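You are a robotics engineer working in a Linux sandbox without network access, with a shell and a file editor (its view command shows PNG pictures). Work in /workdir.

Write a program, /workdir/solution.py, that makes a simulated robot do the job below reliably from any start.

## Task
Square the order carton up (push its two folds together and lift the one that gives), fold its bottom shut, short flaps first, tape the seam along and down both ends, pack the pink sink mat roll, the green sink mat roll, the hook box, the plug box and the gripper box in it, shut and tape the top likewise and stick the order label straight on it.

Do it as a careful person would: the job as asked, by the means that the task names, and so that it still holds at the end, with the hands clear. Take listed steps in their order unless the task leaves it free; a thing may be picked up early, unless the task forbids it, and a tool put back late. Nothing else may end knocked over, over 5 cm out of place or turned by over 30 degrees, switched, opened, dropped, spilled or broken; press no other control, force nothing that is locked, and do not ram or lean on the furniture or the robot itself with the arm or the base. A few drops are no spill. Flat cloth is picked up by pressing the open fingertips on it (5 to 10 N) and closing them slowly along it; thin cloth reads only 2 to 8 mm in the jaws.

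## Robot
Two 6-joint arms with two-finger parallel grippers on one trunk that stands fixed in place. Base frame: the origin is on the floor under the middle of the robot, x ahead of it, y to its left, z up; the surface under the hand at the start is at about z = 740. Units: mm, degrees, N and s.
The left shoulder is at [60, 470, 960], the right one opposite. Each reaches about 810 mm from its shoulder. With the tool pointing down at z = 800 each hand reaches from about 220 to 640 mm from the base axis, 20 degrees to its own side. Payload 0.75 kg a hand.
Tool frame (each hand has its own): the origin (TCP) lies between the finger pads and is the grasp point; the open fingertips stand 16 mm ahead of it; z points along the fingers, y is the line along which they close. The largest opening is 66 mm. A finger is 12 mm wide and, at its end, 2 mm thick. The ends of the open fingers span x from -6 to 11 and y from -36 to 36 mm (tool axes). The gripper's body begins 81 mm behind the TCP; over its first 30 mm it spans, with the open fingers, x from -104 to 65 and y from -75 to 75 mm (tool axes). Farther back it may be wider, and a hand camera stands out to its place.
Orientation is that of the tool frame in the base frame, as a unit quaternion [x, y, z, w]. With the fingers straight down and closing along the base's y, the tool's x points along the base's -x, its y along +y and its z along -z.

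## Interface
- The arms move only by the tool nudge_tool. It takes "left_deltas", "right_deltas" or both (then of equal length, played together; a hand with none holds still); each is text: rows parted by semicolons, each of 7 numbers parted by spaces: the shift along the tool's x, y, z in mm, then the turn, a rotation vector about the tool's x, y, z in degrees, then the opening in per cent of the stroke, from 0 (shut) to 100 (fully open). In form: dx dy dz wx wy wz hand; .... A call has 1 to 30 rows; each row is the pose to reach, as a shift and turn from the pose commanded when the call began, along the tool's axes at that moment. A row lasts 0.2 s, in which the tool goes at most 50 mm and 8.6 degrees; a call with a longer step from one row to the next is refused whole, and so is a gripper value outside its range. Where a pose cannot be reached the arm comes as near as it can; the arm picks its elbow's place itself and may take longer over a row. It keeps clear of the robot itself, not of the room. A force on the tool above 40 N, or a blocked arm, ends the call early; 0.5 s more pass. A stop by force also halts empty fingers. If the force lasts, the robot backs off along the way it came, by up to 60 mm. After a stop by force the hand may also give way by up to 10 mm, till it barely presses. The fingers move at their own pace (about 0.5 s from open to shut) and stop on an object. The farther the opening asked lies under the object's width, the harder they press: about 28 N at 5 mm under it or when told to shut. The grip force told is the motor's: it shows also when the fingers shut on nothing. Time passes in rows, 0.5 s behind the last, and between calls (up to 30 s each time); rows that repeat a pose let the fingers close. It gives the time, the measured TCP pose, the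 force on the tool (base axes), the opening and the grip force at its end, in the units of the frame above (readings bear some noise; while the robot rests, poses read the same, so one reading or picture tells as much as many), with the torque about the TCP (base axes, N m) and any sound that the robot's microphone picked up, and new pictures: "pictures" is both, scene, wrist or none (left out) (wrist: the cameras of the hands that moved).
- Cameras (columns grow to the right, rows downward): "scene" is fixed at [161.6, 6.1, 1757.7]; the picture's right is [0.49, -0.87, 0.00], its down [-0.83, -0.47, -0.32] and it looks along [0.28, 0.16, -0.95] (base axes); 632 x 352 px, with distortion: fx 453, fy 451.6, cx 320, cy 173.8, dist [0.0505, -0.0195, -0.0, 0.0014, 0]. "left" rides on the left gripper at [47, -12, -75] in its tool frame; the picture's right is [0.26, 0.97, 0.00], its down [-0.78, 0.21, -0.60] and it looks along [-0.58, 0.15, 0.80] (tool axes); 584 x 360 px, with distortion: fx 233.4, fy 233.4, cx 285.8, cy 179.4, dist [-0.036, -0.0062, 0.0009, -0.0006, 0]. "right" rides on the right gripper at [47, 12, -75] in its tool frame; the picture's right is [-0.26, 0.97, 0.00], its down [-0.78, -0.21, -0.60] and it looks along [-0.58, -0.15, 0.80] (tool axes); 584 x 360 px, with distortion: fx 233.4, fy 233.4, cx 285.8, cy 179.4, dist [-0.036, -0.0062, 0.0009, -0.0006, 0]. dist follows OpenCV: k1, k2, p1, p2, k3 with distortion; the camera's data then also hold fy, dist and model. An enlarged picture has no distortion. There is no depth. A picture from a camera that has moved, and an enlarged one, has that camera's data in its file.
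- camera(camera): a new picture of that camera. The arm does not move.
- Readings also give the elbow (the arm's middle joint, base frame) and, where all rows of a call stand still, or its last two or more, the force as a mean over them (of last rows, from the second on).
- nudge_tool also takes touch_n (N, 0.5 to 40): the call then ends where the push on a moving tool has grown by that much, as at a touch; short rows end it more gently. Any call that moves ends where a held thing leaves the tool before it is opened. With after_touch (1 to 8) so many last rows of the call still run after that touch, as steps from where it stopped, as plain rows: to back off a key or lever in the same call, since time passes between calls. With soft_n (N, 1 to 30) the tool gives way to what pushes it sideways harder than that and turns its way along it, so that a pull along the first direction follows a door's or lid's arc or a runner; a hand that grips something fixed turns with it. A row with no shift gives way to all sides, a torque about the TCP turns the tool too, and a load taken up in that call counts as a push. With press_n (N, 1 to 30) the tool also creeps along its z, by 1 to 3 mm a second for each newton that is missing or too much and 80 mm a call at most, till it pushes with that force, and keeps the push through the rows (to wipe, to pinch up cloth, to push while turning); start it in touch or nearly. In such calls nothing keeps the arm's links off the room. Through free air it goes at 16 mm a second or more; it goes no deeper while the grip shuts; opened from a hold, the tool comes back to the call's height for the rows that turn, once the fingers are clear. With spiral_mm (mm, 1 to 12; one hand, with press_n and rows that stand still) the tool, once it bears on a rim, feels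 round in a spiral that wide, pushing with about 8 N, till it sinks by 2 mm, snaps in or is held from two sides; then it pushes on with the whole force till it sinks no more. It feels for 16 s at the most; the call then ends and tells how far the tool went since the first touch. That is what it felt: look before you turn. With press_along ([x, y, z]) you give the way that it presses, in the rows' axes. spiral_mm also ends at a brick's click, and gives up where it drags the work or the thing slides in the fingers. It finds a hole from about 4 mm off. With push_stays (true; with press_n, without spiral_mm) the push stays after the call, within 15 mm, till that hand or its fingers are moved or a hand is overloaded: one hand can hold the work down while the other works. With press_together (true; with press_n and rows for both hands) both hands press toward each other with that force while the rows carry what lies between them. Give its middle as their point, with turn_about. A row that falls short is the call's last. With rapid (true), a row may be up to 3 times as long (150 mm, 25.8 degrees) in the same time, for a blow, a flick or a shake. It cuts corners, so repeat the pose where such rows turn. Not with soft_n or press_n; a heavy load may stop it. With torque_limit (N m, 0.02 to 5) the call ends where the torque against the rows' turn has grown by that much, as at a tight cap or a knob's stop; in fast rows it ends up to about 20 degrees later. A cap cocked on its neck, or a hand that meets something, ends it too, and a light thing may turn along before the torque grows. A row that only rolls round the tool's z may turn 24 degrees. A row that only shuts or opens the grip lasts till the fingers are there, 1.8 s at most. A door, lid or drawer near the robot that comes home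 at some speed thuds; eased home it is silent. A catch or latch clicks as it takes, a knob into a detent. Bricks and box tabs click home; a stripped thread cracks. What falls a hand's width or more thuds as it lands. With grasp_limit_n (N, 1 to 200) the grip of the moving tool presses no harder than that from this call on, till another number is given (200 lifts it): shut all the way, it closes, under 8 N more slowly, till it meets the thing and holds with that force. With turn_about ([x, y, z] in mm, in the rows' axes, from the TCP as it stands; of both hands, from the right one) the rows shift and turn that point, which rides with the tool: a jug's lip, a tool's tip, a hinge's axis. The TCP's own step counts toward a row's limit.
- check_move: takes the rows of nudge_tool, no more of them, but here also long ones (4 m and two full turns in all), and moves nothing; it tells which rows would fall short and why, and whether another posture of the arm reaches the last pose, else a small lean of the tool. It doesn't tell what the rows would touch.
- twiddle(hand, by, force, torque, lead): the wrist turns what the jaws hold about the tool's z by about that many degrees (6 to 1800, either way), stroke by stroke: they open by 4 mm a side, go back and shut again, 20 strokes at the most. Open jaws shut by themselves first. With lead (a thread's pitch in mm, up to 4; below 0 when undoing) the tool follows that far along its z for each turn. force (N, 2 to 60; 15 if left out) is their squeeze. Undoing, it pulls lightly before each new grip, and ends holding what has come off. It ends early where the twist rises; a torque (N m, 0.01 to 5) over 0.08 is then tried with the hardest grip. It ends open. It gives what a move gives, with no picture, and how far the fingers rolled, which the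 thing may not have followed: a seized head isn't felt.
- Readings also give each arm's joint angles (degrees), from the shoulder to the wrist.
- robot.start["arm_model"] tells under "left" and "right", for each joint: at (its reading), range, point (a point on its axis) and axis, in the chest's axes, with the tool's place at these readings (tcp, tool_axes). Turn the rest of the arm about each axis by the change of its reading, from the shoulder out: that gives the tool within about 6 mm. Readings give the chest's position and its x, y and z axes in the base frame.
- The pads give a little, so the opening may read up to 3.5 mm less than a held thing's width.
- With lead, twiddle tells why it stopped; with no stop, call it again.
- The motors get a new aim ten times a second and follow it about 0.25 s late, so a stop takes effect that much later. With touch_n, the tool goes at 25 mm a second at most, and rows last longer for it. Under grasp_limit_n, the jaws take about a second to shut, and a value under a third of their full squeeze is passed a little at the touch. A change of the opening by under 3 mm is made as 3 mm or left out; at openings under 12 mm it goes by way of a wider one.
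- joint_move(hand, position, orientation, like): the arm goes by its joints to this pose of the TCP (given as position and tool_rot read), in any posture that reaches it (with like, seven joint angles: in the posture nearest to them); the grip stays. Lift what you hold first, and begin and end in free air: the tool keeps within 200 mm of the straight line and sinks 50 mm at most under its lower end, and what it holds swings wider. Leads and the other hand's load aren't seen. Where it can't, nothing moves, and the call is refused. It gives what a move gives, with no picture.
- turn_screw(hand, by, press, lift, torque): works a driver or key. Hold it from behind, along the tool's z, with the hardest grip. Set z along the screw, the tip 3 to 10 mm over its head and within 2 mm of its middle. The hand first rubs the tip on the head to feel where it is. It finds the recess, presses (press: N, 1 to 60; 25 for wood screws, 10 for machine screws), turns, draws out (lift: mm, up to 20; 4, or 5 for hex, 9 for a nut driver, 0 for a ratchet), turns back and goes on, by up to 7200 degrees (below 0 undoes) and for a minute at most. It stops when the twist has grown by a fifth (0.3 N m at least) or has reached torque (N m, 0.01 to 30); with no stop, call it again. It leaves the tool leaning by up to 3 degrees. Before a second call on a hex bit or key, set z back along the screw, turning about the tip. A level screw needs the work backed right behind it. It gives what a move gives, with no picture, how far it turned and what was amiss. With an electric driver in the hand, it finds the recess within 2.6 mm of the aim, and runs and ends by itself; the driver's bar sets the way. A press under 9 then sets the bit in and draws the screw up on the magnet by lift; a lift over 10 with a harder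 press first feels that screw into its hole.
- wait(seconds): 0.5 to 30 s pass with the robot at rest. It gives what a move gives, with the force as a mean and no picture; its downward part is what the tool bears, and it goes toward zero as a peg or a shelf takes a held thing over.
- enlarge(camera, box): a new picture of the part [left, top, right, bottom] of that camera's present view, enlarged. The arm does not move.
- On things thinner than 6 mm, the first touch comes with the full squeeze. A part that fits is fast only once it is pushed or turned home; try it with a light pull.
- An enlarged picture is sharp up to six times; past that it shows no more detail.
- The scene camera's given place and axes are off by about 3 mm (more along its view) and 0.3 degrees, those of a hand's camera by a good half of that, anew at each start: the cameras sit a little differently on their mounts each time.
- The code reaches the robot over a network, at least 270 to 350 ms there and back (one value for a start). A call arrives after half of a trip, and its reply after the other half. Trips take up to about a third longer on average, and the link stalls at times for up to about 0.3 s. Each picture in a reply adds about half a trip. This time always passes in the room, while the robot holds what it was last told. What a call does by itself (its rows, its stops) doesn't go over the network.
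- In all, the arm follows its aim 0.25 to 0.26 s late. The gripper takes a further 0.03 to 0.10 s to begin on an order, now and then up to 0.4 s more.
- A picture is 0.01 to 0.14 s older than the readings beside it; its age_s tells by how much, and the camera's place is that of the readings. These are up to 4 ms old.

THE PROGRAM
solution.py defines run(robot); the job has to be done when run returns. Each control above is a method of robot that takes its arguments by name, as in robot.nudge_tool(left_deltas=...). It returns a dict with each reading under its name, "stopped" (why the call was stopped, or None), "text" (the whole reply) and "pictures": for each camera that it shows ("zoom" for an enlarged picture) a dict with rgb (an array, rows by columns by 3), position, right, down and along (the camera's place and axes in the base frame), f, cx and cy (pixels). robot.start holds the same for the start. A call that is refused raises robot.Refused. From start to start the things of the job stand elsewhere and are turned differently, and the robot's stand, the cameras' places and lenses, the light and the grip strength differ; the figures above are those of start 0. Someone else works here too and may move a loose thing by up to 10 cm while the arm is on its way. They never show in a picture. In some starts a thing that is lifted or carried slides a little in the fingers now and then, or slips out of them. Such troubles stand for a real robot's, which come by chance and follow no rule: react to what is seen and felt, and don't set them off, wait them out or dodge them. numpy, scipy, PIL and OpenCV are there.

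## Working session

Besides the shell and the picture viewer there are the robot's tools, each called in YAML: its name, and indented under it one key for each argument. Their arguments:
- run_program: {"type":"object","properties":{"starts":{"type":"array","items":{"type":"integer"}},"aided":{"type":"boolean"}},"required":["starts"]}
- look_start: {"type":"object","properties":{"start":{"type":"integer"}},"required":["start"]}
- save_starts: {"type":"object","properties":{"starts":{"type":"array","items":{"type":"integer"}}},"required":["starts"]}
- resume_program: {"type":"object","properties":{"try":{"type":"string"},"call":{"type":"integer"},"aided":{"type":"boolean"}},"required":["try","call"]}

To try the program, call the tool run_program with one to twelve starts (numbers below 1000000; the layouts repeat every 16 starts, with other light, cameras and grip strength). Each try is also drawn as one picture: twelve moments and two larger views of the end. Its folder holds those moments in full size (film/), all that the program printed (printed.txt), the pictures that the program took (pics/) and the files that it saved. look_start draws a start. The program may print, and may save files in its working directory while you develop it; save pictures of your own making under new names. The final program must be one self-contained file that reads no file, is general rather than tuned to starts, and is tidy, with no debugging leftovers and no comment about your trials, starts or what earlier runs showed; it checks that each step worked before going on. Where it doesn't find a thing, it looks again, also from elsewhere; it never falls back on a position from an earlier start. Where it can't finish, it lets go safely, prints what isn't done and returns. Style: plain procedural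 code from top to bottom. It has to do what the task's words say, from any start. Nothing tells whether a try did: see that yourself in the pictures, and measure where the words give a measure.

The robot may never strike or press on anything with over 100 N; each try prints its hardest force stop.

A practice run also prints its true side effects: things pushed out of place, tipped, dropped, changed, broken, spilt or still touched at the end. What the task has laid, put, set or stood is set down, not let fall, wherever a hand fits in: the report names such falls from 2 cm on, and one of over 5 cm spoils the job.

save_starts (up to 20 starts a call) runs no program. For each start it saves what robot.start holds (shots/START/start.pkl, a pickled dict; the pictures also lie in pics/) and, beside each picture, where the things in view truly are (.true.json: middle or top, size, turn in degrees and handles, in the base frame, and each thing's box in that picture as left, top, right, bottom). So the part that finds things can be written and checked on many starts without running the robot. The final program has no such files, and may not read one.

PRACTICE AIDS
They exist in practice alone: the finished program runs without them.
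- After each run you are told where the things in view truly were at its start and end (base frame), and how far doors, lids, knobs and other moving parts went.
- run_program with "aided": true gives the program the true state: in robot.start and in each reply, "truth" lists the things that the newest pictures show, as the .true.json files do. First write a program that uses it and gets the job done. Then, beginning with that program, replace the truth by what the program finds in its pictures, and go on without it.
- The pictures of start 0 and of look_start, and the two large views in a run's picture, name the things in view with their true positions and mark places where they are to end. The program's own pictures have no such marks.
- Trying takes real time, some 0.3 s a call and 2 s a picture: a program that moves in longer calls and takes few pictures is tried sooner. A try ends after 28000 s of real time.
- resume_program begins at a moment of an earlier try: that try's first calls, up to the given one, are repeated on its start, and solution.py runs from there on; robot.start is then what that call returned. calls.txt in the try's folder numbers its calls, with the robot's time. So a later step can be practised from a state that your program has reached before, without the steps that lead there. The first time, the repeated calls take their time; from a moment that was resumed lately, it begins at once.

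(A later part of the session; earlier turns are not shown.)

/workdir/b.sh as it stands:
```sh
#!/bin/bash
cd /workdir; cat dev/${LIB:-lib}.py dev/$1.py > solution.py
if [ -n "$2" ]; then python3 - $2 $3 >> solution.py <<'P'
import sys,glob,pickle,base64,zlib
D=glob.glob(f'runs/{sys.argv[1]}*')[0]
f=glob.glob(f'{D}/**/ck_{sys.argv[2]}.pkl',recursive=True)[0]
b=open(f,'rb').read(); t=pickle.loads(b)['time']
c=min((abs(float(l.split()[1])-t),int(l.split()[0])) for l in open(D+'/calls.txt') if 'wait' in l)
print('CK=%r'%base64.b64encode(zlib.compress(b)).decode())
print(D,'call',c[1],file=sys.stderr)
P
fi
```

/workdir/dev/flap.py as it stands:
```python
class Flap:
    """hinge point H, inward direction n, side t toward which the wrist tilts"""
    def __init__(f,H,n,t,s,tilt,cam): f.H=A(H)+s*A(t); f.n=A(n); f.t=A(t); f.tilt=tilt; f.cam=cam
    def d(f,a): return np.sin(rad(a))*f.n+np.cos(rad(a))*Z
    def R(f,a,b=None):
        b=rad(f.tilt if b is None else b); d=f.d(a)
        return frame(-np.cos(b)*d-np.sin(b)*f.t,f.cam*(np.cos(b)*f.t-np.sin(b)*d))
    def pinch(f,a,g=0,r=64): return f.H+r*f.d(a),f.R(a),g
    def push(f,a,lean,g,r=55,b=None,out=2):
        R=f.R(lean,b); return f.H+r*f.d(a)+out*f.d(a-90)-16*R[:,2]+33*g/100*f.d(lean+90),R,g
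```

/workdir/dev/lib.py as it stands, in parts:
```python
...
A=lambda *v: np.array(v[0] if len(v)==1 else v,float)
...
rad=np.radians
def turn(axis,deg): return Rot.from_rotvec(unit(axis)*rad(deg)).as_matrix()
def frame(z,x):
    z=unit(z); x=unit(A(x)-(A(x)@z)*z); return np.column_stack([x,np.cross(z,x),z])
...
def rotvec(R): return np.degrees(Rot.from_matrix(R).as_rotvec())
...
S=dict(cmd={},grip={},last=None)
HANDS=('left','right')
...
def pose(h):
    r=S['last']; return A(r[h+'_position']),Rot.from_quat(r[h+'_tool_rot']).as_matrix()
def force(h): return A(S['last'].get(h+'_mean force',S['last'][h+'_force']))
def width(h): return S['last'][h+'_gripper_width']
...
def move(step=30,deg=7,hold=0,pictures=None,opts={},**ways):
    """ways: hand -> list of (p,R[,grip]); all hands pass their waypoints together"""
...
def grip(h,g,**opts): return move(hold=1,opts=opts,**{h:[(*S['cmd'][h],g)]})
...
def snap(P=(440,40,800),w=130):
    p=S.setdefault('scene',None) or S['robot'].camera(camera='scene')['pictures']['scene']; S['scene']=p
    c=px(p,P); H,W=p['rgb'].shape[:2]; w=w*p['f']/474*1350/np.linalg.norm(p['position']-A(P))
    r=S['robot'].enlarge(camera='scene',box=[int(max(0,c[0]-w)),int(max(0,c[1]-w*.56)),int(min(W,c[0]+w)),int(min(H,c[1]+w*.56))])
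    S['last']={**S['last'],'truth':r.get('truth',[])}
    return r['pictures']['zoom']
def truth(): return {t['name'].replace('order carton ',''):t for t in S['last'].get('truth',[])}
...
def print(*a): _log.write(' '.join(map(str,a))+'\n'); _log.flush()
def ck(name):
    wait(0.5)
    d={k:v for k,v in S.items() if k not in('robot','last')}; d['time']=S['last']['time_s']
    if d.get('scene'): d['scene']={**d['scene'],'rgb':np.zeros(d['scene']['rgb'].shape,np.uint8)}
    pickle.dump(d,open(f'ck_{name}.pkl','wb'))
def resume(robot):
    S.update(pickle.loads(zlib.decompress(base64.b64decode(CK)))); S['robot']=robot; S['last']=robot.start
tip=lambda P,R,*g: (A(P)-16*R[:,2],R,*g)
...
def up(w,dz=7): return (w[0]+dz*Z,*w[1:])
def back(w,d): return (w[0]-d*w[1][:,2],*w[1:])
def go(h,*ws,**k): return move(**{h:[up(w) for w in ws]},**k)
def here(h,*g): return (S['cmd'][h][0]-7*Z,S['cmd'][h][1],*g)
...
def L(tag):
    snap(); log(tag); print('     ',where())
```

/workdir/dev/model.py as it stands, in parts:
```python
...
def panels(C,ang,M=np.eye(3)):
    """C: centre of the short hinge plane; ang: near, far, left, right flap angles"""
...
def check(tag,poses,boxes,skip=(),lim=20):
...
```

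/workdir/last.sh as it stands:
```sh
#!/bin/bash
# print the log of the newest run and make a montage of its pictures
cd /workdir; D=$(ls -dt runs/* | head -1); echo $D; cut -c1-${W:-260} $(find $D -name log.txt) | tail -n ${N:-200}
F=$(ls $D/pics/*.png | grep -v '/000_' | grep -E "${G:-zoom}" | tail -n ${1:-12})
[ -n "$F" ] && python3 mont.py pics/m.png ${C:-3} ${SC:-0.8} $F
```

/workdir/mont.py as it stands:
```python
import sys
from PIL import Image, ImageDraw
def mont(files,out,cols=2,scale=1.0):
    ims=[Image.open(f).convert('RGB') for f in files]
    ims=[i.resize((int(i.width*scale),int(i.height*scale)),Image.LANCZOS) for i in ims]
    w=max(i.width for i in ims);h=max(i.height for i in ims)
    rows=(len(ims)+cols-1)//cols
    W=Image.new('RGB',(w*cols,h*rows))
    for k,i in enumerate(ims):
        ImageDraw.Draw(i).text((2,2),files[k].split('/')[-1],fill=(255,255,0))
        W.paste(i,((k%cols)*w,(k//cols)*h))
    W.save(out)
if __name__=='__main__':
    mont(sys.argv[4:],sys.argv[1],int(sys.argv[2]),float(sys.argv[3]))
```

View /workdir/pics/m.png

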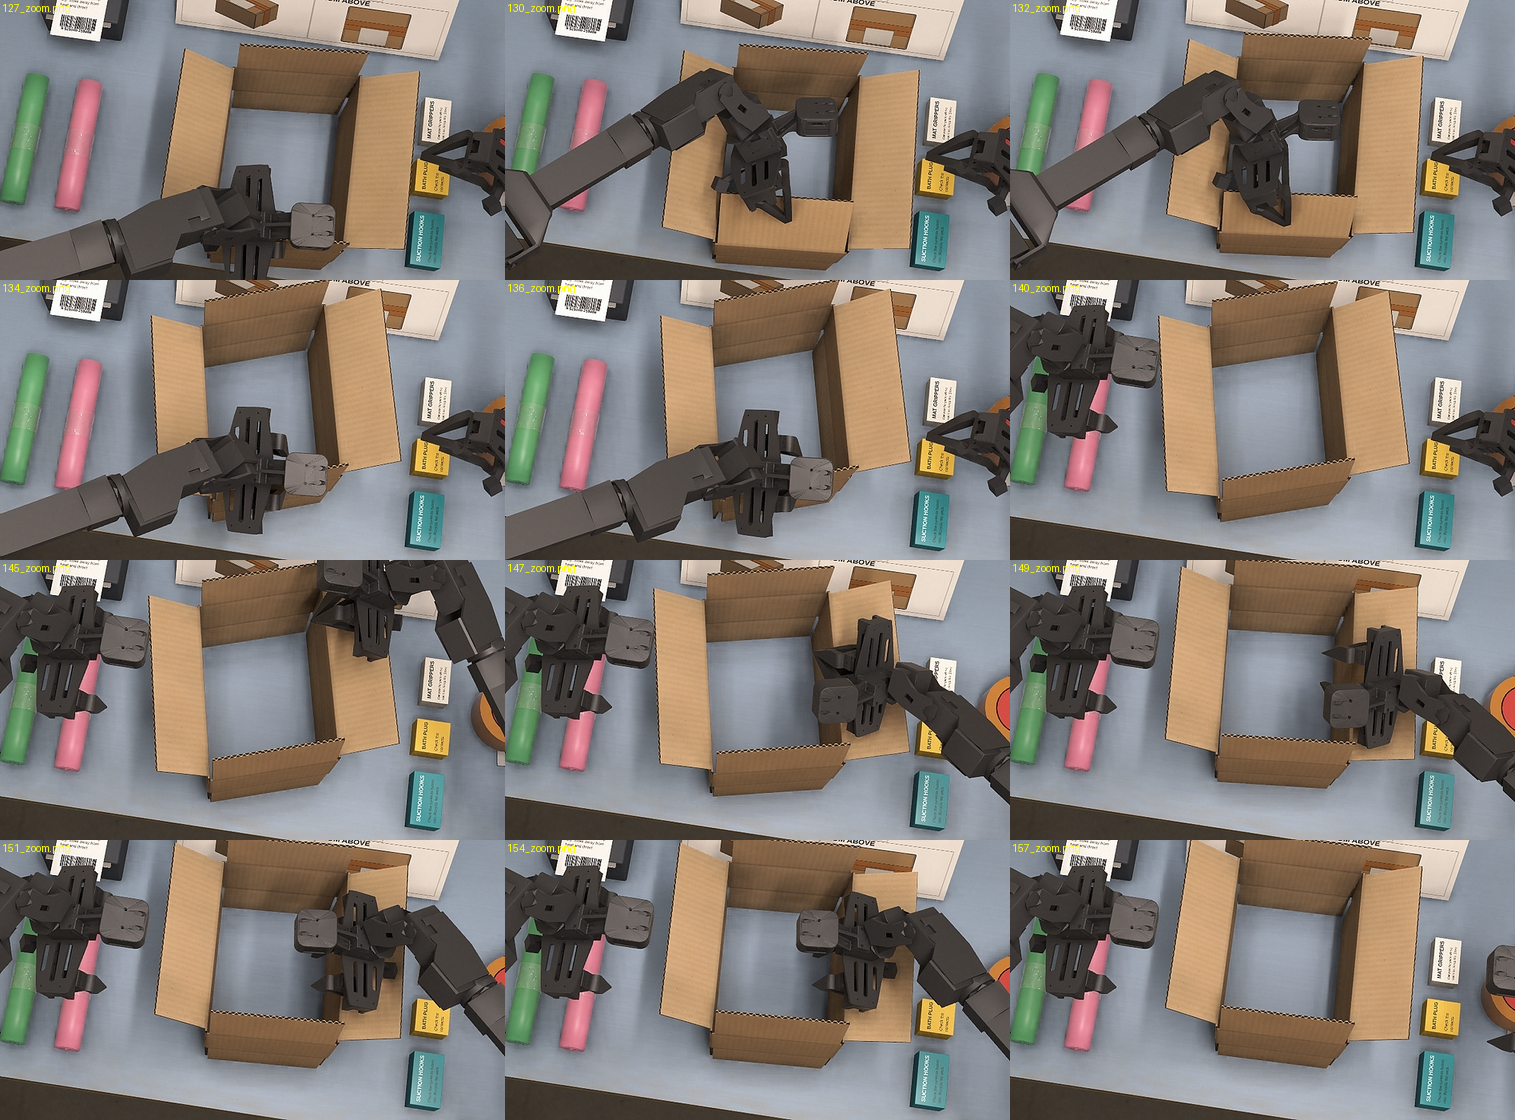

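```bash
cd /workdir
cat > /tmp/t2.py <<'P'
exec(open('/workdir/dev/model.py').read())
exec(open('/workdir/dev/flap.py').read().split('def up(')[0])
C=A(400,0,923)
near=Flap(C-122*X,X,Y,0,22,1); far=Flap(C+122*X,-X,-Y,20,40,1)
ln=lambda a:np.interp(a,[0,60,122],[-35,-15,-10])
for a in (0,30,60,90,122): check(f'near{a}',{'left':near.push(a,ln(a),0,r=60),'right':far.pinch(12)},panels(C,(a,12,-50,-50)),[('lf','nearF'),('rf','farF')])
for b in (40,30,20):
  for a in (30,45,55,65): check(f'b{b} far{a}',{'right':(far.pinch(a)[0],far.R(a,b),0)},panels(C,(67,a,-50,-50)),[('rf','farF')])
P
python3 /tmp/t2.py
```

```text
near0 l:443[-37, 45, -1] r:555[31, 54, -68] r.cam-farF=16 r.rail-farF=19
near30 l:465[-18, 46, -18] r:555[31, 54, -68] r.cam-farF=16 r.rail-farF=19
near60 l:484[-2, 49, -31] r:555[31, 54, -68] r.cam-farF=16 r.rail-farF=19
near90 l:482[2, 47, -34] r:555[31, 54, -68] r.cam-farF=16 r.rail-farF=19
near122 l:473[5, 43, -36] r:555[31, 54, -68] l.cam-leftF=5 l.f--nearW=16 r.cam-farF=16 l.cam-leftW=19 r.rail-farF=19
b40 far30 r:501[27, 28, -78] r.cam-rightF=15 r.cam-farF=16 r.rail-farF=19
b40 far45 r:461[26, 7, -85] r.cam-rightF=2 r.rail-rightF=10 r.cam-farF=16 r.rail-nearF=16 r.rail-rightW=16
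b40 far55 r:438[-159, 7, 95] r.cam-rightF=-2 r.rail-rightF=-2 r.rail-rightW=-2 r.rail-nearF=-1 r.body-rightF=5
b40 far65 r:421[-160, 21, 90] r.body-rightF=-2 r.cam-rightF=-2 r.rail-rightF=-2 r.rail-rightW=-2 r.rail-nearF=2
b30 far30 r:519[4, 36, -55] 
b30 far45 r:476[-29, 18, -29] r.cam-rightF=14 r.rail-nearF=16
b30 far55 r:452[-85, 15, 23] r.rail-nearF=-1 r.cam-rightF=2 r.rail-rightF=4 r.rail-rightW=4
b30 far65 r:433[-122, 25, 56] r.rail-rightW=-2 r.rail-nearF=-1 r.cam-rightF=0 r.rail-rightF=0 r.body-rightF=1
b20 far30 r:540[-10, 48, -42] 
b20 far45 r:496[-39, 32, -19] r.rail-nearF=16
b20 far55 r:472[-69, 29, 9] r.rail-nearF=-2 r.cam-rightF=13 r.rail-rightF=16 r.rail-rightW=16
b20 far65 r:453[-98, 34, 35] r.cam-rightF=-1 r.rail-nearF=-1 r.body-nearF=3 r.rail-rightW=5 r.rail-rightF=6
```

```bash
cd /workdir; cat > dev/e16.py <<'P'
def run(robot):
    resume(robot)
    n=turn(Z,5)@X; t=turn(Z,5)@Y; C=A(396.5,-1.5,923)
    near=Flap(C-122*X,n,t,0,12,1); far=Flap(C+122*X,-n,-t,15,38,1)
    lead=lambda f,g:(f.pinch(0)[0],f.R(12),g)
    ln=lambda a:np.interp(a,[0,60,122],[-35,-15,-10])
    w=near.push(0,-35,0,r=62,out=25)
    move(left=[up(here('left'),50),up(w,60),up(w)],right=[up(here('right'),50),up(back(lead(far,80),70)),up(back(lead(far,80),60))])
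    go('right',lead(far,80),step=15); grip('right',0); L('anchor')
    go('left',*[near.push(a,ln(a),0,r=60) for a in range(0,61,10)],step=10,deg=5); L('60')
    go('left',*[near.push(a,ln(a),0,r=60) for a in range(70,126,11)],step=10,deg=5,hold=1); L('125')
    RB=frame([.5,-.15,-.87],X)
    go('left',*[near.push(a,ln(a),0,r=60,out=12) for a in (100,80,60,40)],tip(C+A(-160,0,40),RB,100),tip(C+A(-140,0,-20),RB,100),step=20)
    go('left',tip(C+A(-122,0,-20),RB,100),step=8); L('stop')
    go('right',*[far.pinch(a) for a in (20,30,42)],step=10,deg=5,hold=1); L('p40')
    lean=lambda a:np.interp(a,[45,70,90,122],[25,5,0,0]); tb=lambda a:np.interp(a,[45,90],[35,22])
    go('right',far.pinch(42,20),step=10,hold=1)
    go('right',far.push(42,35,60),step=10,hold=2); L('open')
    go('right',*[far.push(a,lean(a),60,b=tb(a)) for a in range(52,93,10)],step=10,deg=5); L('90')
    go('right',*[far.push(a,lean(a),60,b=tb(a)) for a in range(103,126,11)],step=10,deg=5,hold=1); L('125')
    go('right',*[far.push(a,lean(a),60,b=tb(a),out=10) for a in (100,80,60)],up(far.push(60,lean(60),60,b=tb(60),out=10),60),step=15)
    go('right',(A(380,-230,1060),frame([0,.5,-1],-Y),100)); L('rel')
    ck('f')
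P
./b.sh e16 028 e
```

```text
runs/028_start15 call 92
```

resume_program:
  try: "028_start15"
  call: 92
  aided: true

```text
start 15: the program ran to its end; ended at 208 s after 24 calls; force stops 0; side effects: order carton right is still touched; picture: runs/030_start15/film.png
truly, at the start (base frame, mm): sink mat roll middle [410.0, 310.0, 760.0], turned 0.0 degrees; order carton inside top [395.0, 120.0, 828.0], turned -90.0 degrees; sink mat roll middle [410.0, 385.0, 760.0], turned 0.0 degrees; hook box middle [345.0, -230.0, 757.0], turned 0.0 degrees; plug box middle [440.0, -230.0, 757.0], turned 0.0 degrees; gripper box middle [530.0, -230.0, 755.0], turned 0.0 degrees; order label middle [620.0, 330.0, 815.0], turned -90.0 degrees; order carton left bottom flap middle [350.0, 155.0, 749.0], turned to 0.0 degrees (shut 90.0, open 0.0); order carton back bottom flap middle [346.0, -50.0, 752.0], turned to 0.0 degrees (shut 90.0, open 0.0); order carton left wall middle [440.0, 155.0, 749.0], turned to 2.0 degrees (shut 90.0, open 0.0); order carton front bottom flap middle [346.0, 120.0, 742.0], turned to 0.0 degrees (shut 90.0, open 0.0); order carton back wall middle [440.0, -50.0, 752.0], turned to 178.0 degrees (shut 90.0, open 0.0); order carton left top flap middle [530.0, 155.0, 749.0], turned to 0.0 degrees (shut 90.0, open 0.0); order carton back top flap middle [534.0, -50.0, 752.0], turned to 0.0 degrees (shut 90.0, open 0.0); order carton front top flap middle [534.0, 120.0, 742.0], turned to 0.0 degrees (shut 90.0, open 0.0); label feeder middle [646.0, 330.0, 777.0], turned -90.0 degrees
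truly, at the end (base frame, mm): order carton middle [397.0, 38.0, 876.0], turned -165.0 degrees; sink mat roll middle [413.0, 302.0, 760.0], turned 0.0 degrees; order carton inside top [419.0, -46.0, 921.0], turned -165.0 degrees; sink mat roll middle [410.0, 385.0, 760.0], turned 0.0 degrees; hook box middle [345.0, -230.0, 757.0], turned 0.0 degrees; plug box middle [440.0, -230.0, 757.0], turned 0.0 degrees; gripper box middle [530.0, -230.0, 755.0], turned 0.0 degrees; order label middle [620.0, 330.0, 815.0], turned -90.0 degrees; order carton right wall middle [273.0, -78.0, 876.0], turned to 71.3 degrees (shut 90.0, open 0.0); order carton right bottom flap middle [274.0, -78.0, 966.0], turned to 1.4 degrees (shut 90.0, open 0.0); order carton back bottom flap middle [394.0, -167.0, 954.0], turned to -50.7 degrees (shut 90.0, open 0.0); order carton right top flap middle [273.0, -78.0, 787.0], turned to 0.1 degrees (shut 90.0, open 0.0); order carton front bottom flap middle [388.0, 70.0, 955.0], turned to -49.8 degrees (shut 90.0, open 0.0); order carton back wall middle [386.0, -135.0, 876.0], turned to 108.7 degrees (shut 90.0, open 0.0); order carton front top flap middle [397.0, 38.0, 783.0], turned to 0.9 degrees (shut 90.0, open 0.0); order carton back top flap middle [386.0, -135.0, 783.0], turned to -0.6 degrees (shut 90.0, open 0.0)
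truly, parts that move: order carton left bottom flap turns from 90 (shut) to 0 (open) degrees: 0 at the start, 0 to 68.3 on the way, 35.1 at the end; order carton back bottom flap turns from 90 (shut) to 0 (open) degrees: 0 at the start, -51 to 0 on the way, -50.7 at the end; order carton left wall turns from 90 (shut) to 0 (open) degrees: 2 at the start, 2 to 95.1 on the way, 71.3 at the end; order carton front bottom flap turns from 90 (shut) to 0 (open) degrees: 0 at the start, -49.8 to 0 on the way, -49.8 at the end; order carton back wall turns from 90 (shut) to 0 (open) degrees: 178 at the start, 84.9 to 178 on the way, 108.7 at the end; order carton left top flap turns from 90 (shut) to 0 (open) degrees: 0 at the start, -0.2 to 0 on the way, -0.2 at the end; order carton back top flap turns from 90 (shut) to 0 (open) degrees: 0 at the start, -0.6 to 0 on the way, -0.6 at the end; order carton front top flap turns from 90 (shut) to 0 (open) degrees: 0 at the start, 0 to 1.2 on the way, 0.9 at the end
```

```bash
cd /workdir; ./last.sh
```

```text
runs/030_start15
anchor t=169.4 | l p=[240, 1, 999] e=[0, 2, -5] F=[0, 0, 2] w=0.0 | r p=[521, -20, 981] e=[1, -4, -13] F=[0, -1, 1] w=2.3 || babo=-51 bawa=86 frbo=-50 lebo=10 leto=-0 lewa=94 ribo=0 riwa=94 in=[401, -1, 921],-179.0
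      leW[530, 2, 877] riW[286, -4, 877] baW[416, -88, 877]
60 t=173.7 | l p=[297, -3, 972] e=[-24, -9, -5] F=[-8, 2, 5] w=0.0 | r p=[530, -27, 980] e=[10, -11, -14] F=[3, 0, 0] w=2.3 || babo=-51 bawa=86 frbo=-50 lebo=11 lewa=94 ribo=12 rito=0 riwa=94 in=[413, -6, 921],180.0
      riW[297, -5, 876] leW[540, -6, 877] baW[424, -92, 877]
125 t=177.6 | l p=[299, -14, 938] e=[-22, -20, 26] F=[-9, -1, 27] w=0.0 | r p=[536, -34, 980] e=[16, -18, -14] F=[0, -4, 1] w=2.3 || babo=-51 bawa=87 frbo=-50 lebo=12 lewa=93 ribo=13 rito=0 riwa=93 in=[420, -13, 921],180.0
      riW[303, -12, 876] leW[547, -13, 876] baW[429, -99, 876]
stop t=185.5 | l p=[263, 6, 914] e=[-4, 5, -10] F=[-2, 7, 0] w=65.9 | r p=[520, -20, 980] e=[1, -3, -14] F=[-4, -4, 1] w=2.3 || babo=-51 bawa=90 frbo=-50 lebo=10 lewa=90 ribo=2 rito=0 riwa=90 in=[408, -10, 921],-174.0
      riW[287, -23, 876] leW[529, 1, 876] baW[417, -97, 876]
p40 t=188.6 | l p=[261, 4, 914] e=[-5, 4, -10] F=[-4, 4, -1] w=65.9 | r p=[489, -28, 968] e=[12, -8, -10] F=[7, 4, 2] w=2.3 || babo=-51 bawa=90 frbo=-50 lebo=41 lewa=90 ribo=2 rito=0 riwa=90 in=[404, -15, 921],-175.0
      riW[282, -26, 876] leW[525, -5, 876] baW[410, -102, 876]
open t=193.0 | l p=[258, 3, 914] e=[-9, 2, -10] F=[-4, 3, 0] w=65.9 | r p=[469, -35, 959] e=[7, -4, -12] F=[7, 5, 1] w=40.2 || babo=-51 bawa=96 frbo=-50 lebo=35 lewa=84 ribo=1 rito=0 riwa=84 in=[403, -21, 921],-176.0
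      riW[272, -29, 876] leW[515, -14, 876] baW[390, -108, 876]
90 t=196.8 | l p=[255, 1, 914] e=[-12, 0, -10] F=[-4, 3, 1] w=65.9 | r p=[458, -34, 963] e=[12, -5, 18] F=[-2, -3, 14] w=40.6 || babo=-51 bawa=97 frbo=-50 lebo=56 lewa=83 ribo=1 rito=0 riwa=83 in=[400, -27, 921],-176.0
      riW[268, -37, 876] leW[511, -18, 876] baW[385, -114, 876]
125 t=199.5 | l p=[262, 4, 914] e=[-4, 3, -9] F=[-1, 2, 0] w=65.9 | r p=[466, -26, 957] e=[11, 2, 42] F=[-5, -7, 24] w=43.3 || babo=-51 bawa=98 frbo=-50 lebo=68 lewa=82 ribo=1 rito=0 riwa=82 in=[412, -19, 928],-176.0
      riW[277, -29, 892] leW[520, -10, 875] baW[394, -106, 884]
rel t=205.7 | l p=[262, 3, 914] e=[-5, 2, -9] F=[-2, 2, 0] w=65.9 | r p=[382, -229, 1056] e=[2, 1, -11] F=[4, 3, 2] w=65.9 || babo=-51 bato=-1 bawa=109 frbo=-50 frto=1 ribo=1 rito=0 riwa=71 in=[418, -46, 921],-165.0
      riW[273, -78, 876] baW[386, -135, 876]
```

View /workdir/pics/m.png

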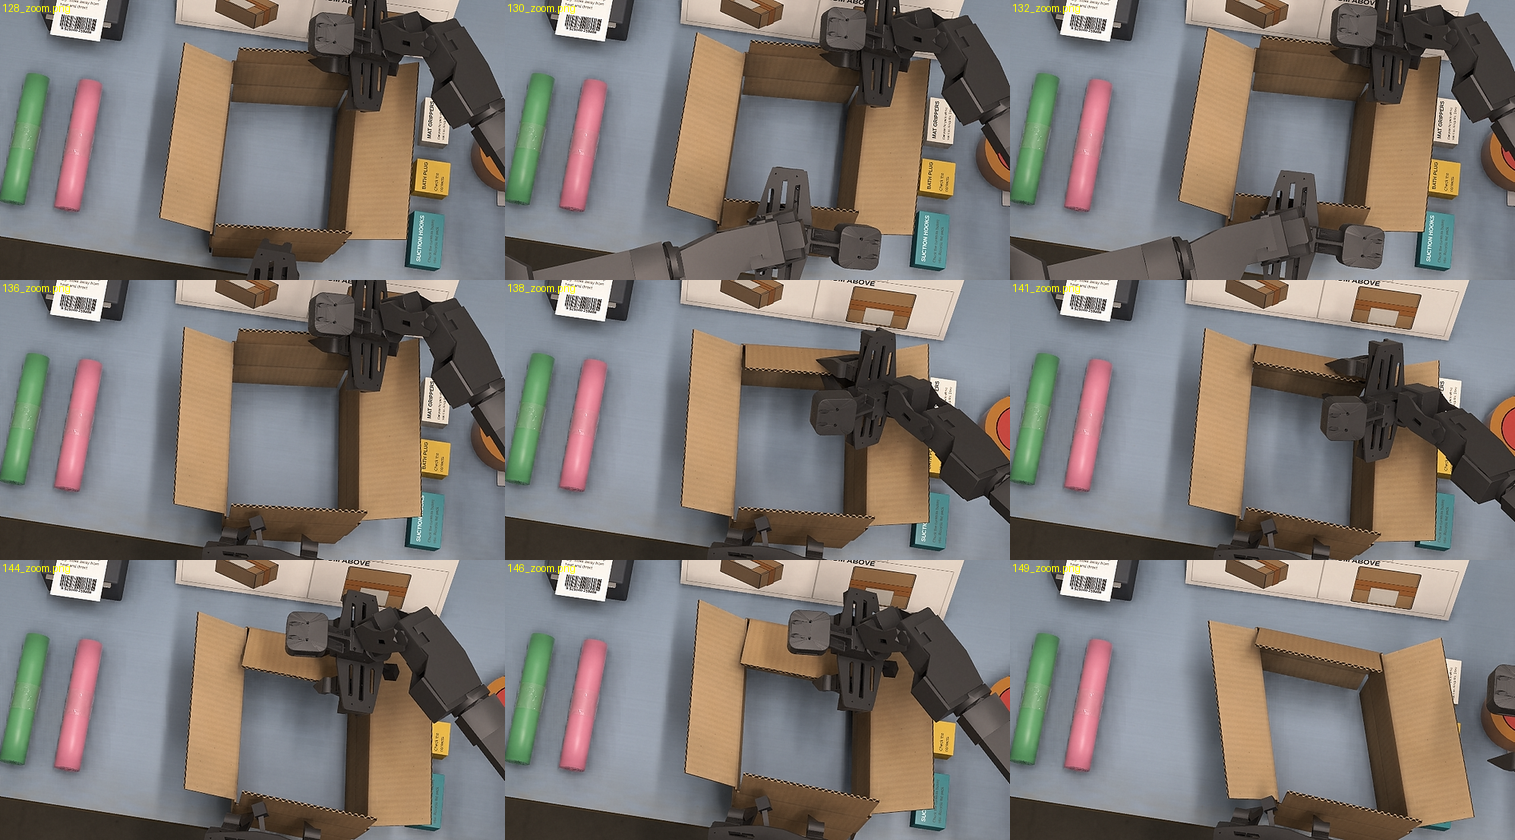

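```bash
cd /workdir
cut -c1-330 runs/023*/log.txt; cut -c1-330 runs/021*/log.txt; sed -n 1,12p runs/030*/calls.txt | cut -c1-200
```

```text
rfree t=139.9 | l p=[421, 77, 970] e=[6, 6, -2] F=[-3, 7, 4] w=2.3 | r p=[484, -68, 1033] e=[-1, 3, -27] F=[1, 1, -2] w=39.4 || babo=-0 bawa=89 frbo=1 lebo=40 leto=-0 lewa=91 ribo=0 riwa=91 in=[402, -9, 921],-90.0
back t=148.4 | l p=[421, 76, 969] e=[6, 6, -2] F=[-2, 6, 4] w=2.3 | r p=[401, -150, 914] e=[-2, -7, -9] F=[-4, -4, 0] w=65.9 || babo=-0 bawa=89 frbo=1 lebo=41 lewa=91 ribo=0 rito=0 riwa=91 in=[402, -9, 921],-90.0
open t=151.5 | l p=[417, 67, 960] e=[5, 29, -4] F=[-3, 6, 0] w=65.9 | r p=[401, -149, 914] e=[-2, -6, -8] F=[-3, -4, 1] w=65.9 || babo=-0 bawa=90 frbo=1 lebo=26 lewa=90 ribo=0 rito=0 riwa=90 in=[401, -7, 921],-90.0
th54.0 t=153.3 | l p=[416, 58, 956] e=[3, 29, -10] F=[4, -7, 5] w=65.9 | r p=[402, -149, 915] e=[-1, -6, -8] F=[-3, -4, 1] w=65.9 || babo=-0 bawa=90 frbo=1 lebo=38 lewa=90 ribo=0 rito=0 riwa=90 in=[402, -7, 921],-90.0
th66.0 t=154.8 | l p=[416, 52, 957] e=[3, 28, -6] F=[4, -5, 6] w=65.9 | r p=[402, -149, 915] e=[-1, -6, -8] F=[-3, -4, 0] w=65.9 || babo=-0 bawa=90 frbo=1 lebo=50 lewa=90 ribo=0 rito=0 riwa=90 in=[404, -7, 921],-90.0
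th78.0 t=156.3 | l p=[415, 48, 954] e=[3, 25, -4] F=[4, -7, 5] w=65.9 | r p=[402, -149, 915] e=[-1, -6, -8] F=[-3, -4, 2] w=65.9 || babo=-0 bawa=90 frbo=1 lebo=66 lewa=90 ribo=0 rito=0 riwa=90 in=[404, -7, 921],-90.0
th90.0 t=157.7 | l p=[414, 48, 948] e=[1, 24, -4] F=[4, -7, 5] w=65.5 | r p=[402, -148, 915] e=[-1, -6, -8] F=[-3, -3, 1] w=65.9 || babo=-0 bawa=90 frbo=1 lebo=84 lewa=90 ribo=0 rito=0 riwa=90 in=[402, -7, 921],-90.0
rel t=160.6 | l p=[414, 68, 977] e=[1, 28, -6] F=[-6, 10, -1] w=65.9 | r p=[401, -147, 915] e=[-2, -4, -8] F=[-2, -2, 0] w=65.9 || babo=-0 bawa=90 frbo=1 lebo=43 lewa=90 ribo=0 rito=0 riwa=90 in=[402, -5, 921],-90.0
rel t=169.4 | l p=[414, 67, 977] e=[1, 27, -6] F=[-4, 7, -1] w=65.9 | r p=[401, -146, 915] e=[-2, -4, -8] F=[-2, -2, 1] w=65.9 || babo=-0 bawa=90 frbo=1 lebo=43 lewa=90 ribo=0 rito=0 riwa=90 in=[402, -5, 921],-90.0
th76.0 t=171.2 | l p=[413, 49, 949] e=[0, 26, -10] F=[3, -6, 4] w=65.9 | r p=[401, -146, 915] e=[-2, -4, -8] F=[-1, -2, 1] w=65.9 || babo=-0 bawa=90 frbo=0 lebo=72 lewa=90 ribo=0 rito=0 riwa=90 in=[403, -5, 921],-90.0
th88.0 t=172.7 | l p=[413, 49, 946] e=[0, 26, -7] F=[3, -5, 5] w=65.9 | r p=[401, -146, 915] e=[-2, -4, -8] F=[-1, -2, 0] w=65.9 || babo=-0 bawa=90 frbo=0 lebo=85 lewa=90 ribo=0 rito=0 riwa=90 in=[403, -5, 921],-90.0
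th100.0 t=174.1 | l p=[414, 51, 937] e=[1, 26, -5] F=[3, -5, 3] w=65.9 | r p=[402, -146, 915] e=[-2, -4, -8] F=[-1, -1, 1] w=65.9 || babo=-0 bawa=90 frbo=0 lebo=100 lewa=90 ribo=0 rito=0 riwa=90 in=[403, -5, 921],-90.0
th112.0 t=175.5 | l p=[414, 54, 927] e=[1, 26, -5] F=[2, -3, 4] w=65.5 | r p=[402, -146, 915] e=[-2, -4, -8] F=[-1, -1, 1] w=65.9 || babo=-0 bawa=90 frbo=0 lebo=115 lewa=90 ribo=0 rito=0 riwa=90 in=[403, -5, 921],-90.0
rel t=179.2 | l p=[414, 68, 977] e=[1, 27, -6] F=[-4, 8, -2] w=65.9 | r p=[402, -146, 915] e=[-2, -3, -8] F=[-2, -1, 1] w=65.9 || babo=-0 bawa=90 frbo=0 lebo=61 lewa=90 ribo=0 rito=0 riwa=90 in=[404, -1, 921],-89.0
rel t=188.0 | l p=[414, 67, 977] e=[1, 27, -6] F=[-2, 4, -1] w=65.9 | r p=[401, -146, 915] e=[-2, -3, -8] F=[-1, -1, 1] w=65.9 || babo=-0 bawa=90 frbo=0 lebo=61 lewa=90 ribo=0 rito=0 riwa=90 in=[404, -1, 921],-89.0
th99.0 t=190.3 | l p=[415, 53, 935] e=[3, 28, -8] F=[4, -4, 4] w=65.9 | r p=[401, -146, 915] e=[-2, -3, -8] F=[-1, -1, 1] w=65.9 || babo=-0 bawa=89 frbo=-0 lebo=102 lewa=91 ribo=0 rito=0 riwa=91 in=[405, -4, 921],-89.0
th111.0 t=191.8 | l p=[416, 55, 927] e=[3, 27, -5] F=[2, -5, 3] w=65.9 | r p=[401, -146, 915] e=[-2, -3, -8] F=[0, -1, 0] w=65.9 || babo=-0 bawa=89 frbo=-0 lebo=114 lewa=91 ribo=0 rito=0 riwa=91 in=[405, -4, 921],-89.0
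th123.0 t=193.2 | l p=[414, 57, 918] e=[2, 24, -6] F=[5, -6, 4] w=65.5 | r p=[401, -146, 915] e=[-2, -3, -8] F=[0, -1, 1] w=65.9 || babo=-0 bawa=89 frbo=-0 lebo=128 lewa=91 ribo=0 rito=0 riwa=91 in=[405, -4, 921],-89.0
th135.0 t=194.7 | l p=[414, 64, 910] e=[2, 23, -4] F=[3, -7, 3] w=65.5 | r p=[401, -146, 915] e=[-2, -3, -8] F=[-1, -1, 0] w=65.9 || babo=-0 bawa=89 frbo=-0 lebo=140 lewa=91 ribo=0 rito=0 riwa=91 in=[404, -4, 921],-89.0
rel t=198.6 | l p=[414, 67, 977] e=[1, 27, -5] F=[-5, 8, -2] w=65.9 | r p=[401, -145, 915] e=[-2, -3, -8] F=[0, -1, 1] w=65.9 || babo=-0 bawa=89 frbo=-0 lebo=77 lewa=91 ribo=0 rito=0 riwa=91 in=[405, 7, 921],-88.0
rel t=207.4 | l p=[414, 66, 977] e=[1, 26, -5] F=[-2, 4, 0] w=65.9 | r p=[401, -145, 915] e=[-2, -2, -8] F=[0, 0, 0] w=65.9 || babo=-0 bawa=89 frbo=-0 lebo=77 lewa=91 ribo=0 rito=0 riwa=91 in=[405, 7, 921],-88.0
pre t=124.4 | l p=[397, 130, 1045] e=[-2, 2, -10] F=[-3, 5, -1] w=65.9 | r p=[489, -33, 995] e=[4, -3, 2] F=[2, 0, 11] w=2.3 || babo=-0 bato=0 bawa=100 frbo=1 lebo=-0 lewa=80 ribo=0 rito=0 riwa=80 in=[405, 25, 921],-90.0
at t=126.6 | l p=[418, 121, 990] e=[-3, -2, -5] F=[-1, 0, 2] w=65.9 | r p=[489, -33, 995] e=[4, -3, 2] F=[4, -1, 10] w=2.3 || babo=-0 bato=0 bawa=100 frbo=1 lebo=-0 leto=-0 lewa=80 ribo=0 riwa=80 in=[405, 25, 921],-90.0
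grip t=128.2 | l p=[419, 122, 989] e=[-2, 0, -6] F=[-1, 1, 2] w=2.3 | r p=[489, -33, 994] e=[4, -3, 2] F=[2, 0, 10] w=2.3 || babo=-0 bato=1 bawa=91 frbo=1 lebo=1 leto=-0 lewa=89 ribo=0 riwa=89 in=[402, -3, 921],-90.0
[ 52.12020504  18.8043702   82.51093513 -21.71067826  64.38819559
  59.12525154]
al0 t=129.4 | l p=[420, 122, 988] e=[-2, 4, -3] F=[-5, 6, 4] w=2.3 | r p=[490, -33, 994] e=[5, -3, 2] F=[3, 1, 8] w=2.3 || babo=-0 bato=2 bawa=91 frbo=1 lebo=1 leto=-0 lewa=89 ribo=0 riwa=89 in=[404, -4, 921],-90.0
    [0.6, -0.5, -0.4] [0.02, 0.18, -0.06]
[ 56.56410633  29.67112686  66.74730736 -29.101639    82.25611515
  56.88618401]
al15 t=131.3 | l p=[421, 103, 985] e=[0, 6, -1] F=[-6, 9, 6] w=2.3 | r p=[491, -34, 995] e=[6, -3, 2] F=[3, 0, 8] w=2.3 || babo=0 bato=3 bawa=89 frbo=1 lebo=16 leto=-0 lewa=91 ribo=0 riwa=91 in=[405, -8, 921],-90.0
    [0.7, -0.5, 0.3] [-0.01, 0.3, 0.08]
[ 59.94085995  43.03392533  47.97257286 -36.95404575  99.59640662
  50.26243905]
al30 t=133.1 | l p=[422, 86, 977] e=[4, 7, -1] F=[-5, 10, 4] w=2.3 | r p=[491, -33, 995] e=[6, -3, 2] F=[2, 0, 8] w=2.3 || babo=0 bato=3 bawa=89 frbo=1 lebo=31 leto=-0 lewa=91 ribo=0 riwa=91 in=[405, -8, 921],-90.0
    [1.0, -0.4, 0.4] [-0.06, 0.04, -0.16]
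[ 61.66231455  54.82750276  30.40152851 -44.24128503 111.64237899
  41.70931582]
al40 t=134.8 | l p=[422, 77, 970] e=[7, 6, -2] F=[-2, 8, 4] w=2.3 | r p=[490, -33, 995] e=[5, -3, 2] F=[1, -1, 10] w=2.3 || babo=-0 bato=2 bawa=89 frbo=1 lebo=40 leto=-0 lewa=91 ribo=0 riwa=91 in=[403, -9, 921],-90.0
    [0.7, -0.3, 0.4] [-0.06, 0.07, -0.15]
open t=139.1 | l p=[418, 74, 961] e=[3, 3, -11] F=[1, 0, 2] w=65.9 | r p=[490, -33, 995] e=[4, -3, 2] F=[1, -1, 9] w=2.3 || babo=-0 bawa=89 frbo=1 lebo=23 leto=-0 lewa=91 ribo=0 riwa=91 in=[403, -9, 921],-90.0
out t=143.6 | l p=[413, 67, 972] e=[19, 25, -35] F=[-1, 5, 0] w=65.9 | r p=[489, -33, 995] e=[4, -3, 2] F=[-1, -3, 8] w=2.3 || babo=-0 bawa=89 frbo=-2 lebo=21 leto=-0 lewa=91 ribo=0 riwa=91 in=[403, -10, 921],-90.0
1 1.8 s joint_move
2 3.7 s joint_move
3 5.5 s nudge_tool
4 8.2 s nudge_tool
5 9.8 s nudge_tool
6 11.5 s nudge_tool
7 13.1 s nudge_tool
8 14.8 s nudge_tool
9 15.1 s camera
10 15.6 s enlarge
11 17.2 s nudge_tool
12 18.6 s nudge_tool
```

```bash
cd /workdir; cat >> dev/lib.py <<'P'
def learn(h,cap=40):
    """take the present error into the offset between wanted and commanded pose"""
    p,R=S['aim'][h]; mp,mR=pose(h); cp,cR=S['cmd'][h]
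    d=cp-mp; d*=min(1,cap/max(1e-6,np.linalg.norm(d)))
    w=rotvec(cR@mR.T); w*=min(1,6/max(1e-6,np.linalg.norm(w)))
    S['off'][h]=(d,Rot.from_rotvec(rad(w)).as_matrix())
def start_tracking():
    S['aim']={h:pose(h) for h in HANDS}; S['off']={}
    for h in HANDS: learn(h)
def tr(step=30,deg=7,hold=0,fix=0,tol=2,cap=40,adapt=True,opts={},**ways):
    """move so that the readings pass through the waypoints"""
    conv=lambda h,w:(A(w[0])+S['off'][h][0],S['off'][h][1]@w[1],*w[2:])
    ok=move(step=step,deg=deg,hold=hold,opts=opts,**{h:[conv(h,w) for w in ws] for h,ws in ways.items()})
    for h,ws in ways.items():
        S['aim'][h]=(A(ws[-1][0]),ws[-1][1])
        if not ok: S['aim'][h]=pose(h); S['cmd'][h]=conv(h,pose(h))
        elif adapt: learn(h,cap)
    for _ in range(fix if ok else 0):
        bad=[h for h in ways if np.linalg.norm(miss(h))>tol]
        if not bad: break
        move(step=step,**{h:[conv(h,S['aim'][h])] for h in bad})
        for h in bad: learn(h,cap)
    return ok
def miss(h): return pose(h)[0]-S['aim'][h][0]
def at(h,*g): return (*S['aim'][h],*g)
def short(k): return {'left bottom flap':'LB','right bottom flap':'RB','front bottom flap':'FB','back bottom flap':'BB','left top flap':'LT','right top flap':'RT','front top flap':'FT','back top flap':'BT','left wall':'sh','right wall':'sh'}.get(k)
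def T(tag,hands=HANDS,pic=True,**k):
    if pic: snap(**k)
    s=f"{tag} t={S['last'].get('time_s'):.0f}"; i=lambda v:np.round(v).astype(int).tolist()
    for h in hands:
        s+=f" |{h[0]} p{i(pose(h)[0])} m{i(miss(h))} o{i(S['cmd'][h][0]-pose(h)[0])} F{i(force(h))} w{width(h):.0f}"
    Tt=truth()
    s+=' || '+' '.join(f"{k}={v:.0f}" for k,v in sorted({short(k):t['now'] for k,t in Tt.items() if short(k) and 'now' in t}.items()))
    s+=' '+' '.join(f"{k[0]}{i(t['centre'])}" for k,t in Tt.items() if k in('left wall','right wall'))
    if 'inside' in Tt: s+=f" in{i(Tt['inside']['top'])},{Tt['inside']['yaw']:.0f}"
    if S['last'].get('sound'): s+=' SOUND '+str(S['last']['sound'])
    print(s.replace(', ',','))
P
cat > dev/e17.py <<'P'
def run(robot):
    resume(robot); start_tracking()
    n=turn(Z,5)@X; t=turn(Z,5)@Y; C=A(396.5,-1.5,923)
    near=Flap(C-122*X,n,t,0,20,1); far=Flap(C+122*X,-n,-t,15,38,1)
    for h,f,l0 in (('left',near,0),('right',far,12)):
        H=[h]; d=lambda *w,**k: tr(**{h:list(w)},**k)
        lead=(f.pinch(0)[0],f.R(l0),80)
        lean=lambda a:np.interp(a,[25,60,90],[25,10,0]); tb=lambda a:np.interp(a,[25,90],[f.tilt,f.tilt*.6])
        d(up(at(h),50),back(lead,60)); d(lead,step=15,fix=1); grip(h,0); T('pinch',H)
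        d(*[f.pinch(a) for a in (15,25,35,45)],step=10,deg=5,hold=1); T('p45',H)
        grip(h,100); T('open',H,pic=False)
        for aa in ((25,),(35,45),(55,65,75),(85,95,105),(115,125)):
            d(*[f.push(a,lean(a),100,r=66,b=tb(a)) for a in aa],step=10,deg=5); T(f'a{aa[-1]}',H,pic=aa[-1] in(45,125))
        d(*[f.push(a,lean(a),100,r=66,b=tb(a),out=10) for a in (100,80,60)],up(f.push(60,lean(60),100,b=tb(60),out=10),60),step=15)
        s=1 if h=='left' else -1
        d((A(380,230*s,1060),frame([0,-.5*s,-1],Y*s),100)); T('rel',H)
    ck('f')
P
./b.sh e17 028 e
```

```text
runs/028_start15 call 92
```

resume_program:
  try: "028_start15"
  call: 92
  aided: true

```text
start 15: the program ran to its end; ended at 221 s after 36 calls; force stops 0; side effects: none; picture: runs/031_start15/film.png
truly, at the start (base frame, mm): sink mat roll middle [410.0, 310.0, 760.0], turned 0.0 degrees; order carton inside top [395.0, 120.0, 828.0], turned -90.0 degrees; sink mat roll middle [410.0, 385.0, 760.0], turned 0.0 degrees; hook box middle [345.0, -230.0, 757.0], turned 0.0 degrees; plug box middle [440.0, -230.0, 757.0], turned 0.0 degrees; gripper box middle [530.0, -230.0, 755.0], turned 0.0 degrees; order label middle [620.0, 330.0, 815.0], turned -90.0 degrees; order carton left bottom flap middle [350.0, 155.0, 749.0], turned to 0.0 degrees (shut 90.0, open 0.0); order carton back bottom flap middle [346.0, -50.0, 752.0], turned to 0.0 degrees (shut 90.0, open 0.0); order carton left wall middle [440.0, 155.0, 749.0], turned to 2.0 degrees (shut 90.0, open 0.0); order carton front bottom flap middle [346.0, 120.0, 742.0], turned to 0.0 degrees (shut 90.0, open 0.0); order carton back wall middle [440.0, -50.0, 752.0], turned to 178.0 degrees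 (shut 90.0, open 0.0); order carton left top flap middle [530.0, 155.0, 749.0], turned to 0.0 degrees (shut 90.0, open 0.0); order carton back top flap middle [534.0, -50.0, 752.0], turned to 0.0 degrees (shut 90.0, open 0.0); order carton front top flap middle [534.0, 120.0, 742.0], turned to 0.0 degrees (shut 90.0, open 0.0); label feeder middle [646.0, 330.0, 777.0], turned -90.0 degrees
truly, at the end (base frame, mm): order carton middle [453.0, 95.0, 876.0], turned 179.0 degrees; sink mat roll middle [413.0, 302.0, 760.0], turned 0.0 degrees; order carton inside top [452.0, 8.0, 921.0], turned 179.0 degrees; sink mat roll middle [410.0, 385.0, 760.0], turned 0.0 degrees; hook box middle [345.0, -230.0, 757.0], turned 0.0 degrees; plug box middle [440.0, -230.0, 757.0], turned 0.0 degrees; gripper box middle [530.0, -230.0, 755.0], turned 0.0 degrees; order label middle [620.0, 330.0, 815.0], turned -90.0 degrees; order carton front bottom flap middle [454.0, 128.0, 955.0], turned to -49.9 degrees (shut 90.0, open 0.0); order carton back bottom flap middle [443.0, -112.0, 954.0], turned to -51.0 degrees (shut 90.0, open 0.0); order carton right bottom flap middle [343.0, 10.0, 963.0], turned to 22.3 degrees (shut 90.0, open 0.0); order carton back wall middle [443.0, -78.0, 876.0], turned to 92.3 degrees (shut 90.0, open 0.0); order carton right wall middle [326.0, 11.0, 876.0], turned to 87.7 degrees (shut 90.0, open 0.0); order carton left bottom flap middle [570.0, 6.0, 966.0], turned to -0.1 degrees (shut 90.0, open 0.0); order carton front top flap middle [453.0, 94.0, 783.0], turned to 1.4 degrees (shut 90.0, open 0.0); order carton back top flap middle [443.0, -78.0, 783.0], turned to 0.5 degrees (shut 90.0, open 0.0)
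truly, parts that move: order carton left bottom flap turns from 90 (shut) to 0 (open) degrees: 0 at the start, -0.1 to 0 on the way, -0.1 at the end; order carton back bottom flap turns from 90 (shut) to 0 (open) degrees: 0 at the start, -70.5 to 0 on the way, -51 at the end; order carton left wall turns from 90 (shut) to 0 (open) degrees: 2 at the start, 2 to 95.1 on the way, 87.7 at the end; order carton front bottom flap turns from 90 (shut) to 0 (open) degrees: 0 at the start, -49.9 to 0 on the way, -49.9 at the end; order carton back wall turns from 90 (shut) to 0 (open) degrees: 178 at the start, 84.9 to 178 on the way, 92.3 at the end; order carton left top flap turns from 90 (shut) to 0 (open) degrees: 0 at the start, -0.2 to 0 on the way, -0.2 at the end; order carton back top flap turns from 90 (shut) to 0 (open) degrees: 0 at the start, -1.6 to 6.2 on the way, 0.5 at the end; order carton front top flap turns from 90 (shut) to 0 (open) degrees: 0 at the start, -4.9 to 1.4 on the way, 1.4 at the end
```

```bash
cd /workdir; C=4 ./last.sh
```

```text
runs/031_start15
pinch t=170 |l p[273,-2,984] m[-1,0,-3] o[-1,-3,7] F[-1,2,1] w2 || BB=-51 BT=-0 FB=-50 LB=-0 RB=-2 RT=0 sh=94 r[274,-2,876] in[390,-1,921],-180
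p45 t=174 |l p[318,0,977] m[-2,-2,8] o[-1,0,-3] F[-2,4,7] w2 || BB=-51 FB=-50 FT=1 LB=-0 RB=42 RT=0 sh=93 r[273,-3,876] in[390,0,921],-179
open t=176 |l p[318,1,968] m[-2,-2,0] o[-1,-1,5] F[-1,1,3] w66 || BB=-51 FB=-50 FT=1 LB=-0 RB=22 RT=0 sh=92 r[274,-3,876] in[392,0,921],-179
a25 t=178 |l p[336,9,962] m[-1,0,-22] o[0,0,19] F[6,-7,2] w66 || BB=-51 FB=-50 FT=1 LB=-0 RB=22 RT=0 sh=90 r[287,4,876] in[409,4,921],180
a45 t=179 |l p[352,13,973] m[-3,3,-4] o[2,-3,23] F[0,0,-2] w66 || BB=-51 FB=-50 FT=1 LB=-0 RB=20 RT=0 sh=89 r[305,8,876] in[428,6,921],179
a75 t=181 |l p[373,8,964] m[1,-2,9] o[1,0,13] F[4,-6,1] w66 || BB=-51 FB=-50 FT=1 LB=-0 RB=20 RT=0 sh=88 r[332,2,876] in[456,4,921],-179
a105 t=183 |l p[373,11,938] m[2,0,14] o[-1,-1,-1] F[3,-3,11] w66 || BB=-51 BT=1 FB=-50 FT=0 RB=18 RT=0 sh=88 r[343,0,876] in[467,3,921],-179
a125 t=185 |l p[366,1,938] m[4,-9,36] o[-5,8,-37] F[3,-4,35] w66 || BB=-51 BT=6 FB=-50 FT=-5 RB=21 RT=0 sh=88 r[336,-7,876] in[458,-5,927],-179
rel t=191 |l p[382,225,1075] m[2,-5,15] o[-3,1,11] F[5,-3,2] w66 || BB=-51 BT=0 FB=-50 LB=-0 RB=18 RT=0 sh=88 r[343,7,876] in[467,9,921],-179
pinch t=199 |r p[520,-17,987] m[0,0,0] o[-1,4,14] F[-6,-5,-1] w0 || BB=-51 FB=-50 LB=-0 LT=-0 RB=18 sh=88 l[586,12,876] r[343,7,876] in[467,9,921],-179
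p45 t=202 |r p[476,-18,960] m[2,2,-9] o[-1,2,23] F[5,5,-2] w0 || BB=-51 BT=0 FB=-50 LB=-0 RB=18 sh=88 l[586,12,876] r[343,7,876] in[467,9,921],-179
open t=205 |r p[475,-18,958] m[0,2,-10] o[0,3,24] F[4,3,-2] w66 || BB=-51 BT=0 FB=-50 LB=-0 RB=18 sh=88 l[586,12,876] r[343,7,876] in[467,9,921],-179
a25 t=206 |r p[454,-29,978] m[-6,3,-3] o[5,0,26] F[0,0,-2] w66 || BB=-51 BT=0 FB=-50 LB=-0 RB=16 sh=85 r[338,7,876] l[581,9,876] in[466,8,921],-179
a45 t=208 |r p[445,-38,987] m[5,-6,12] o[0,5,14] F[-4,-4,-1] w66 || BB=-51 BT=0 FB=-50 LB=-0 RB=16 sh=85 r[338,7,876] l[581,9,876] in[466,8,921],-179
a75 t=210 |r p[423,-32,956] m[0,0,2] o[0,5,11] F[-5,-5,-1] w66 || BB=-51 BT=0 FB=-50 LB=-0 RB=16 sh=85 r[338,7,876] l[581,9,876] in[466,8,921],-179
a105 t=212 |r p[424,-30,932] m[0,1,9] o[0,4,3] F[-4,-4,6] w66 || BB=-51 BT=-1 FB=-50 LB=-0 RB=28 sh=86 r[330,13,876] l[574,12,888] in[456,13,927],180
a125 t=214 |r p[439,-30,914] m[6,0,12] o[-6,4,-9] F[1,-3,15] w66 || BB=-70 BT=-2 FB=-50 LB=-0 RB=52 sh=86 l[564,11,901] r[322,15,875] in[444,13,933],179
rel t=219 |r p[386,-229,1070] m[6,1,10] o[-1,-2,12] F[4,2,0] w66 || BB=-51 BT=0 FB=-50 FT=1 LB=-0 RB=22 sh=88 r[326,11,876] in[452,8,921],179
```

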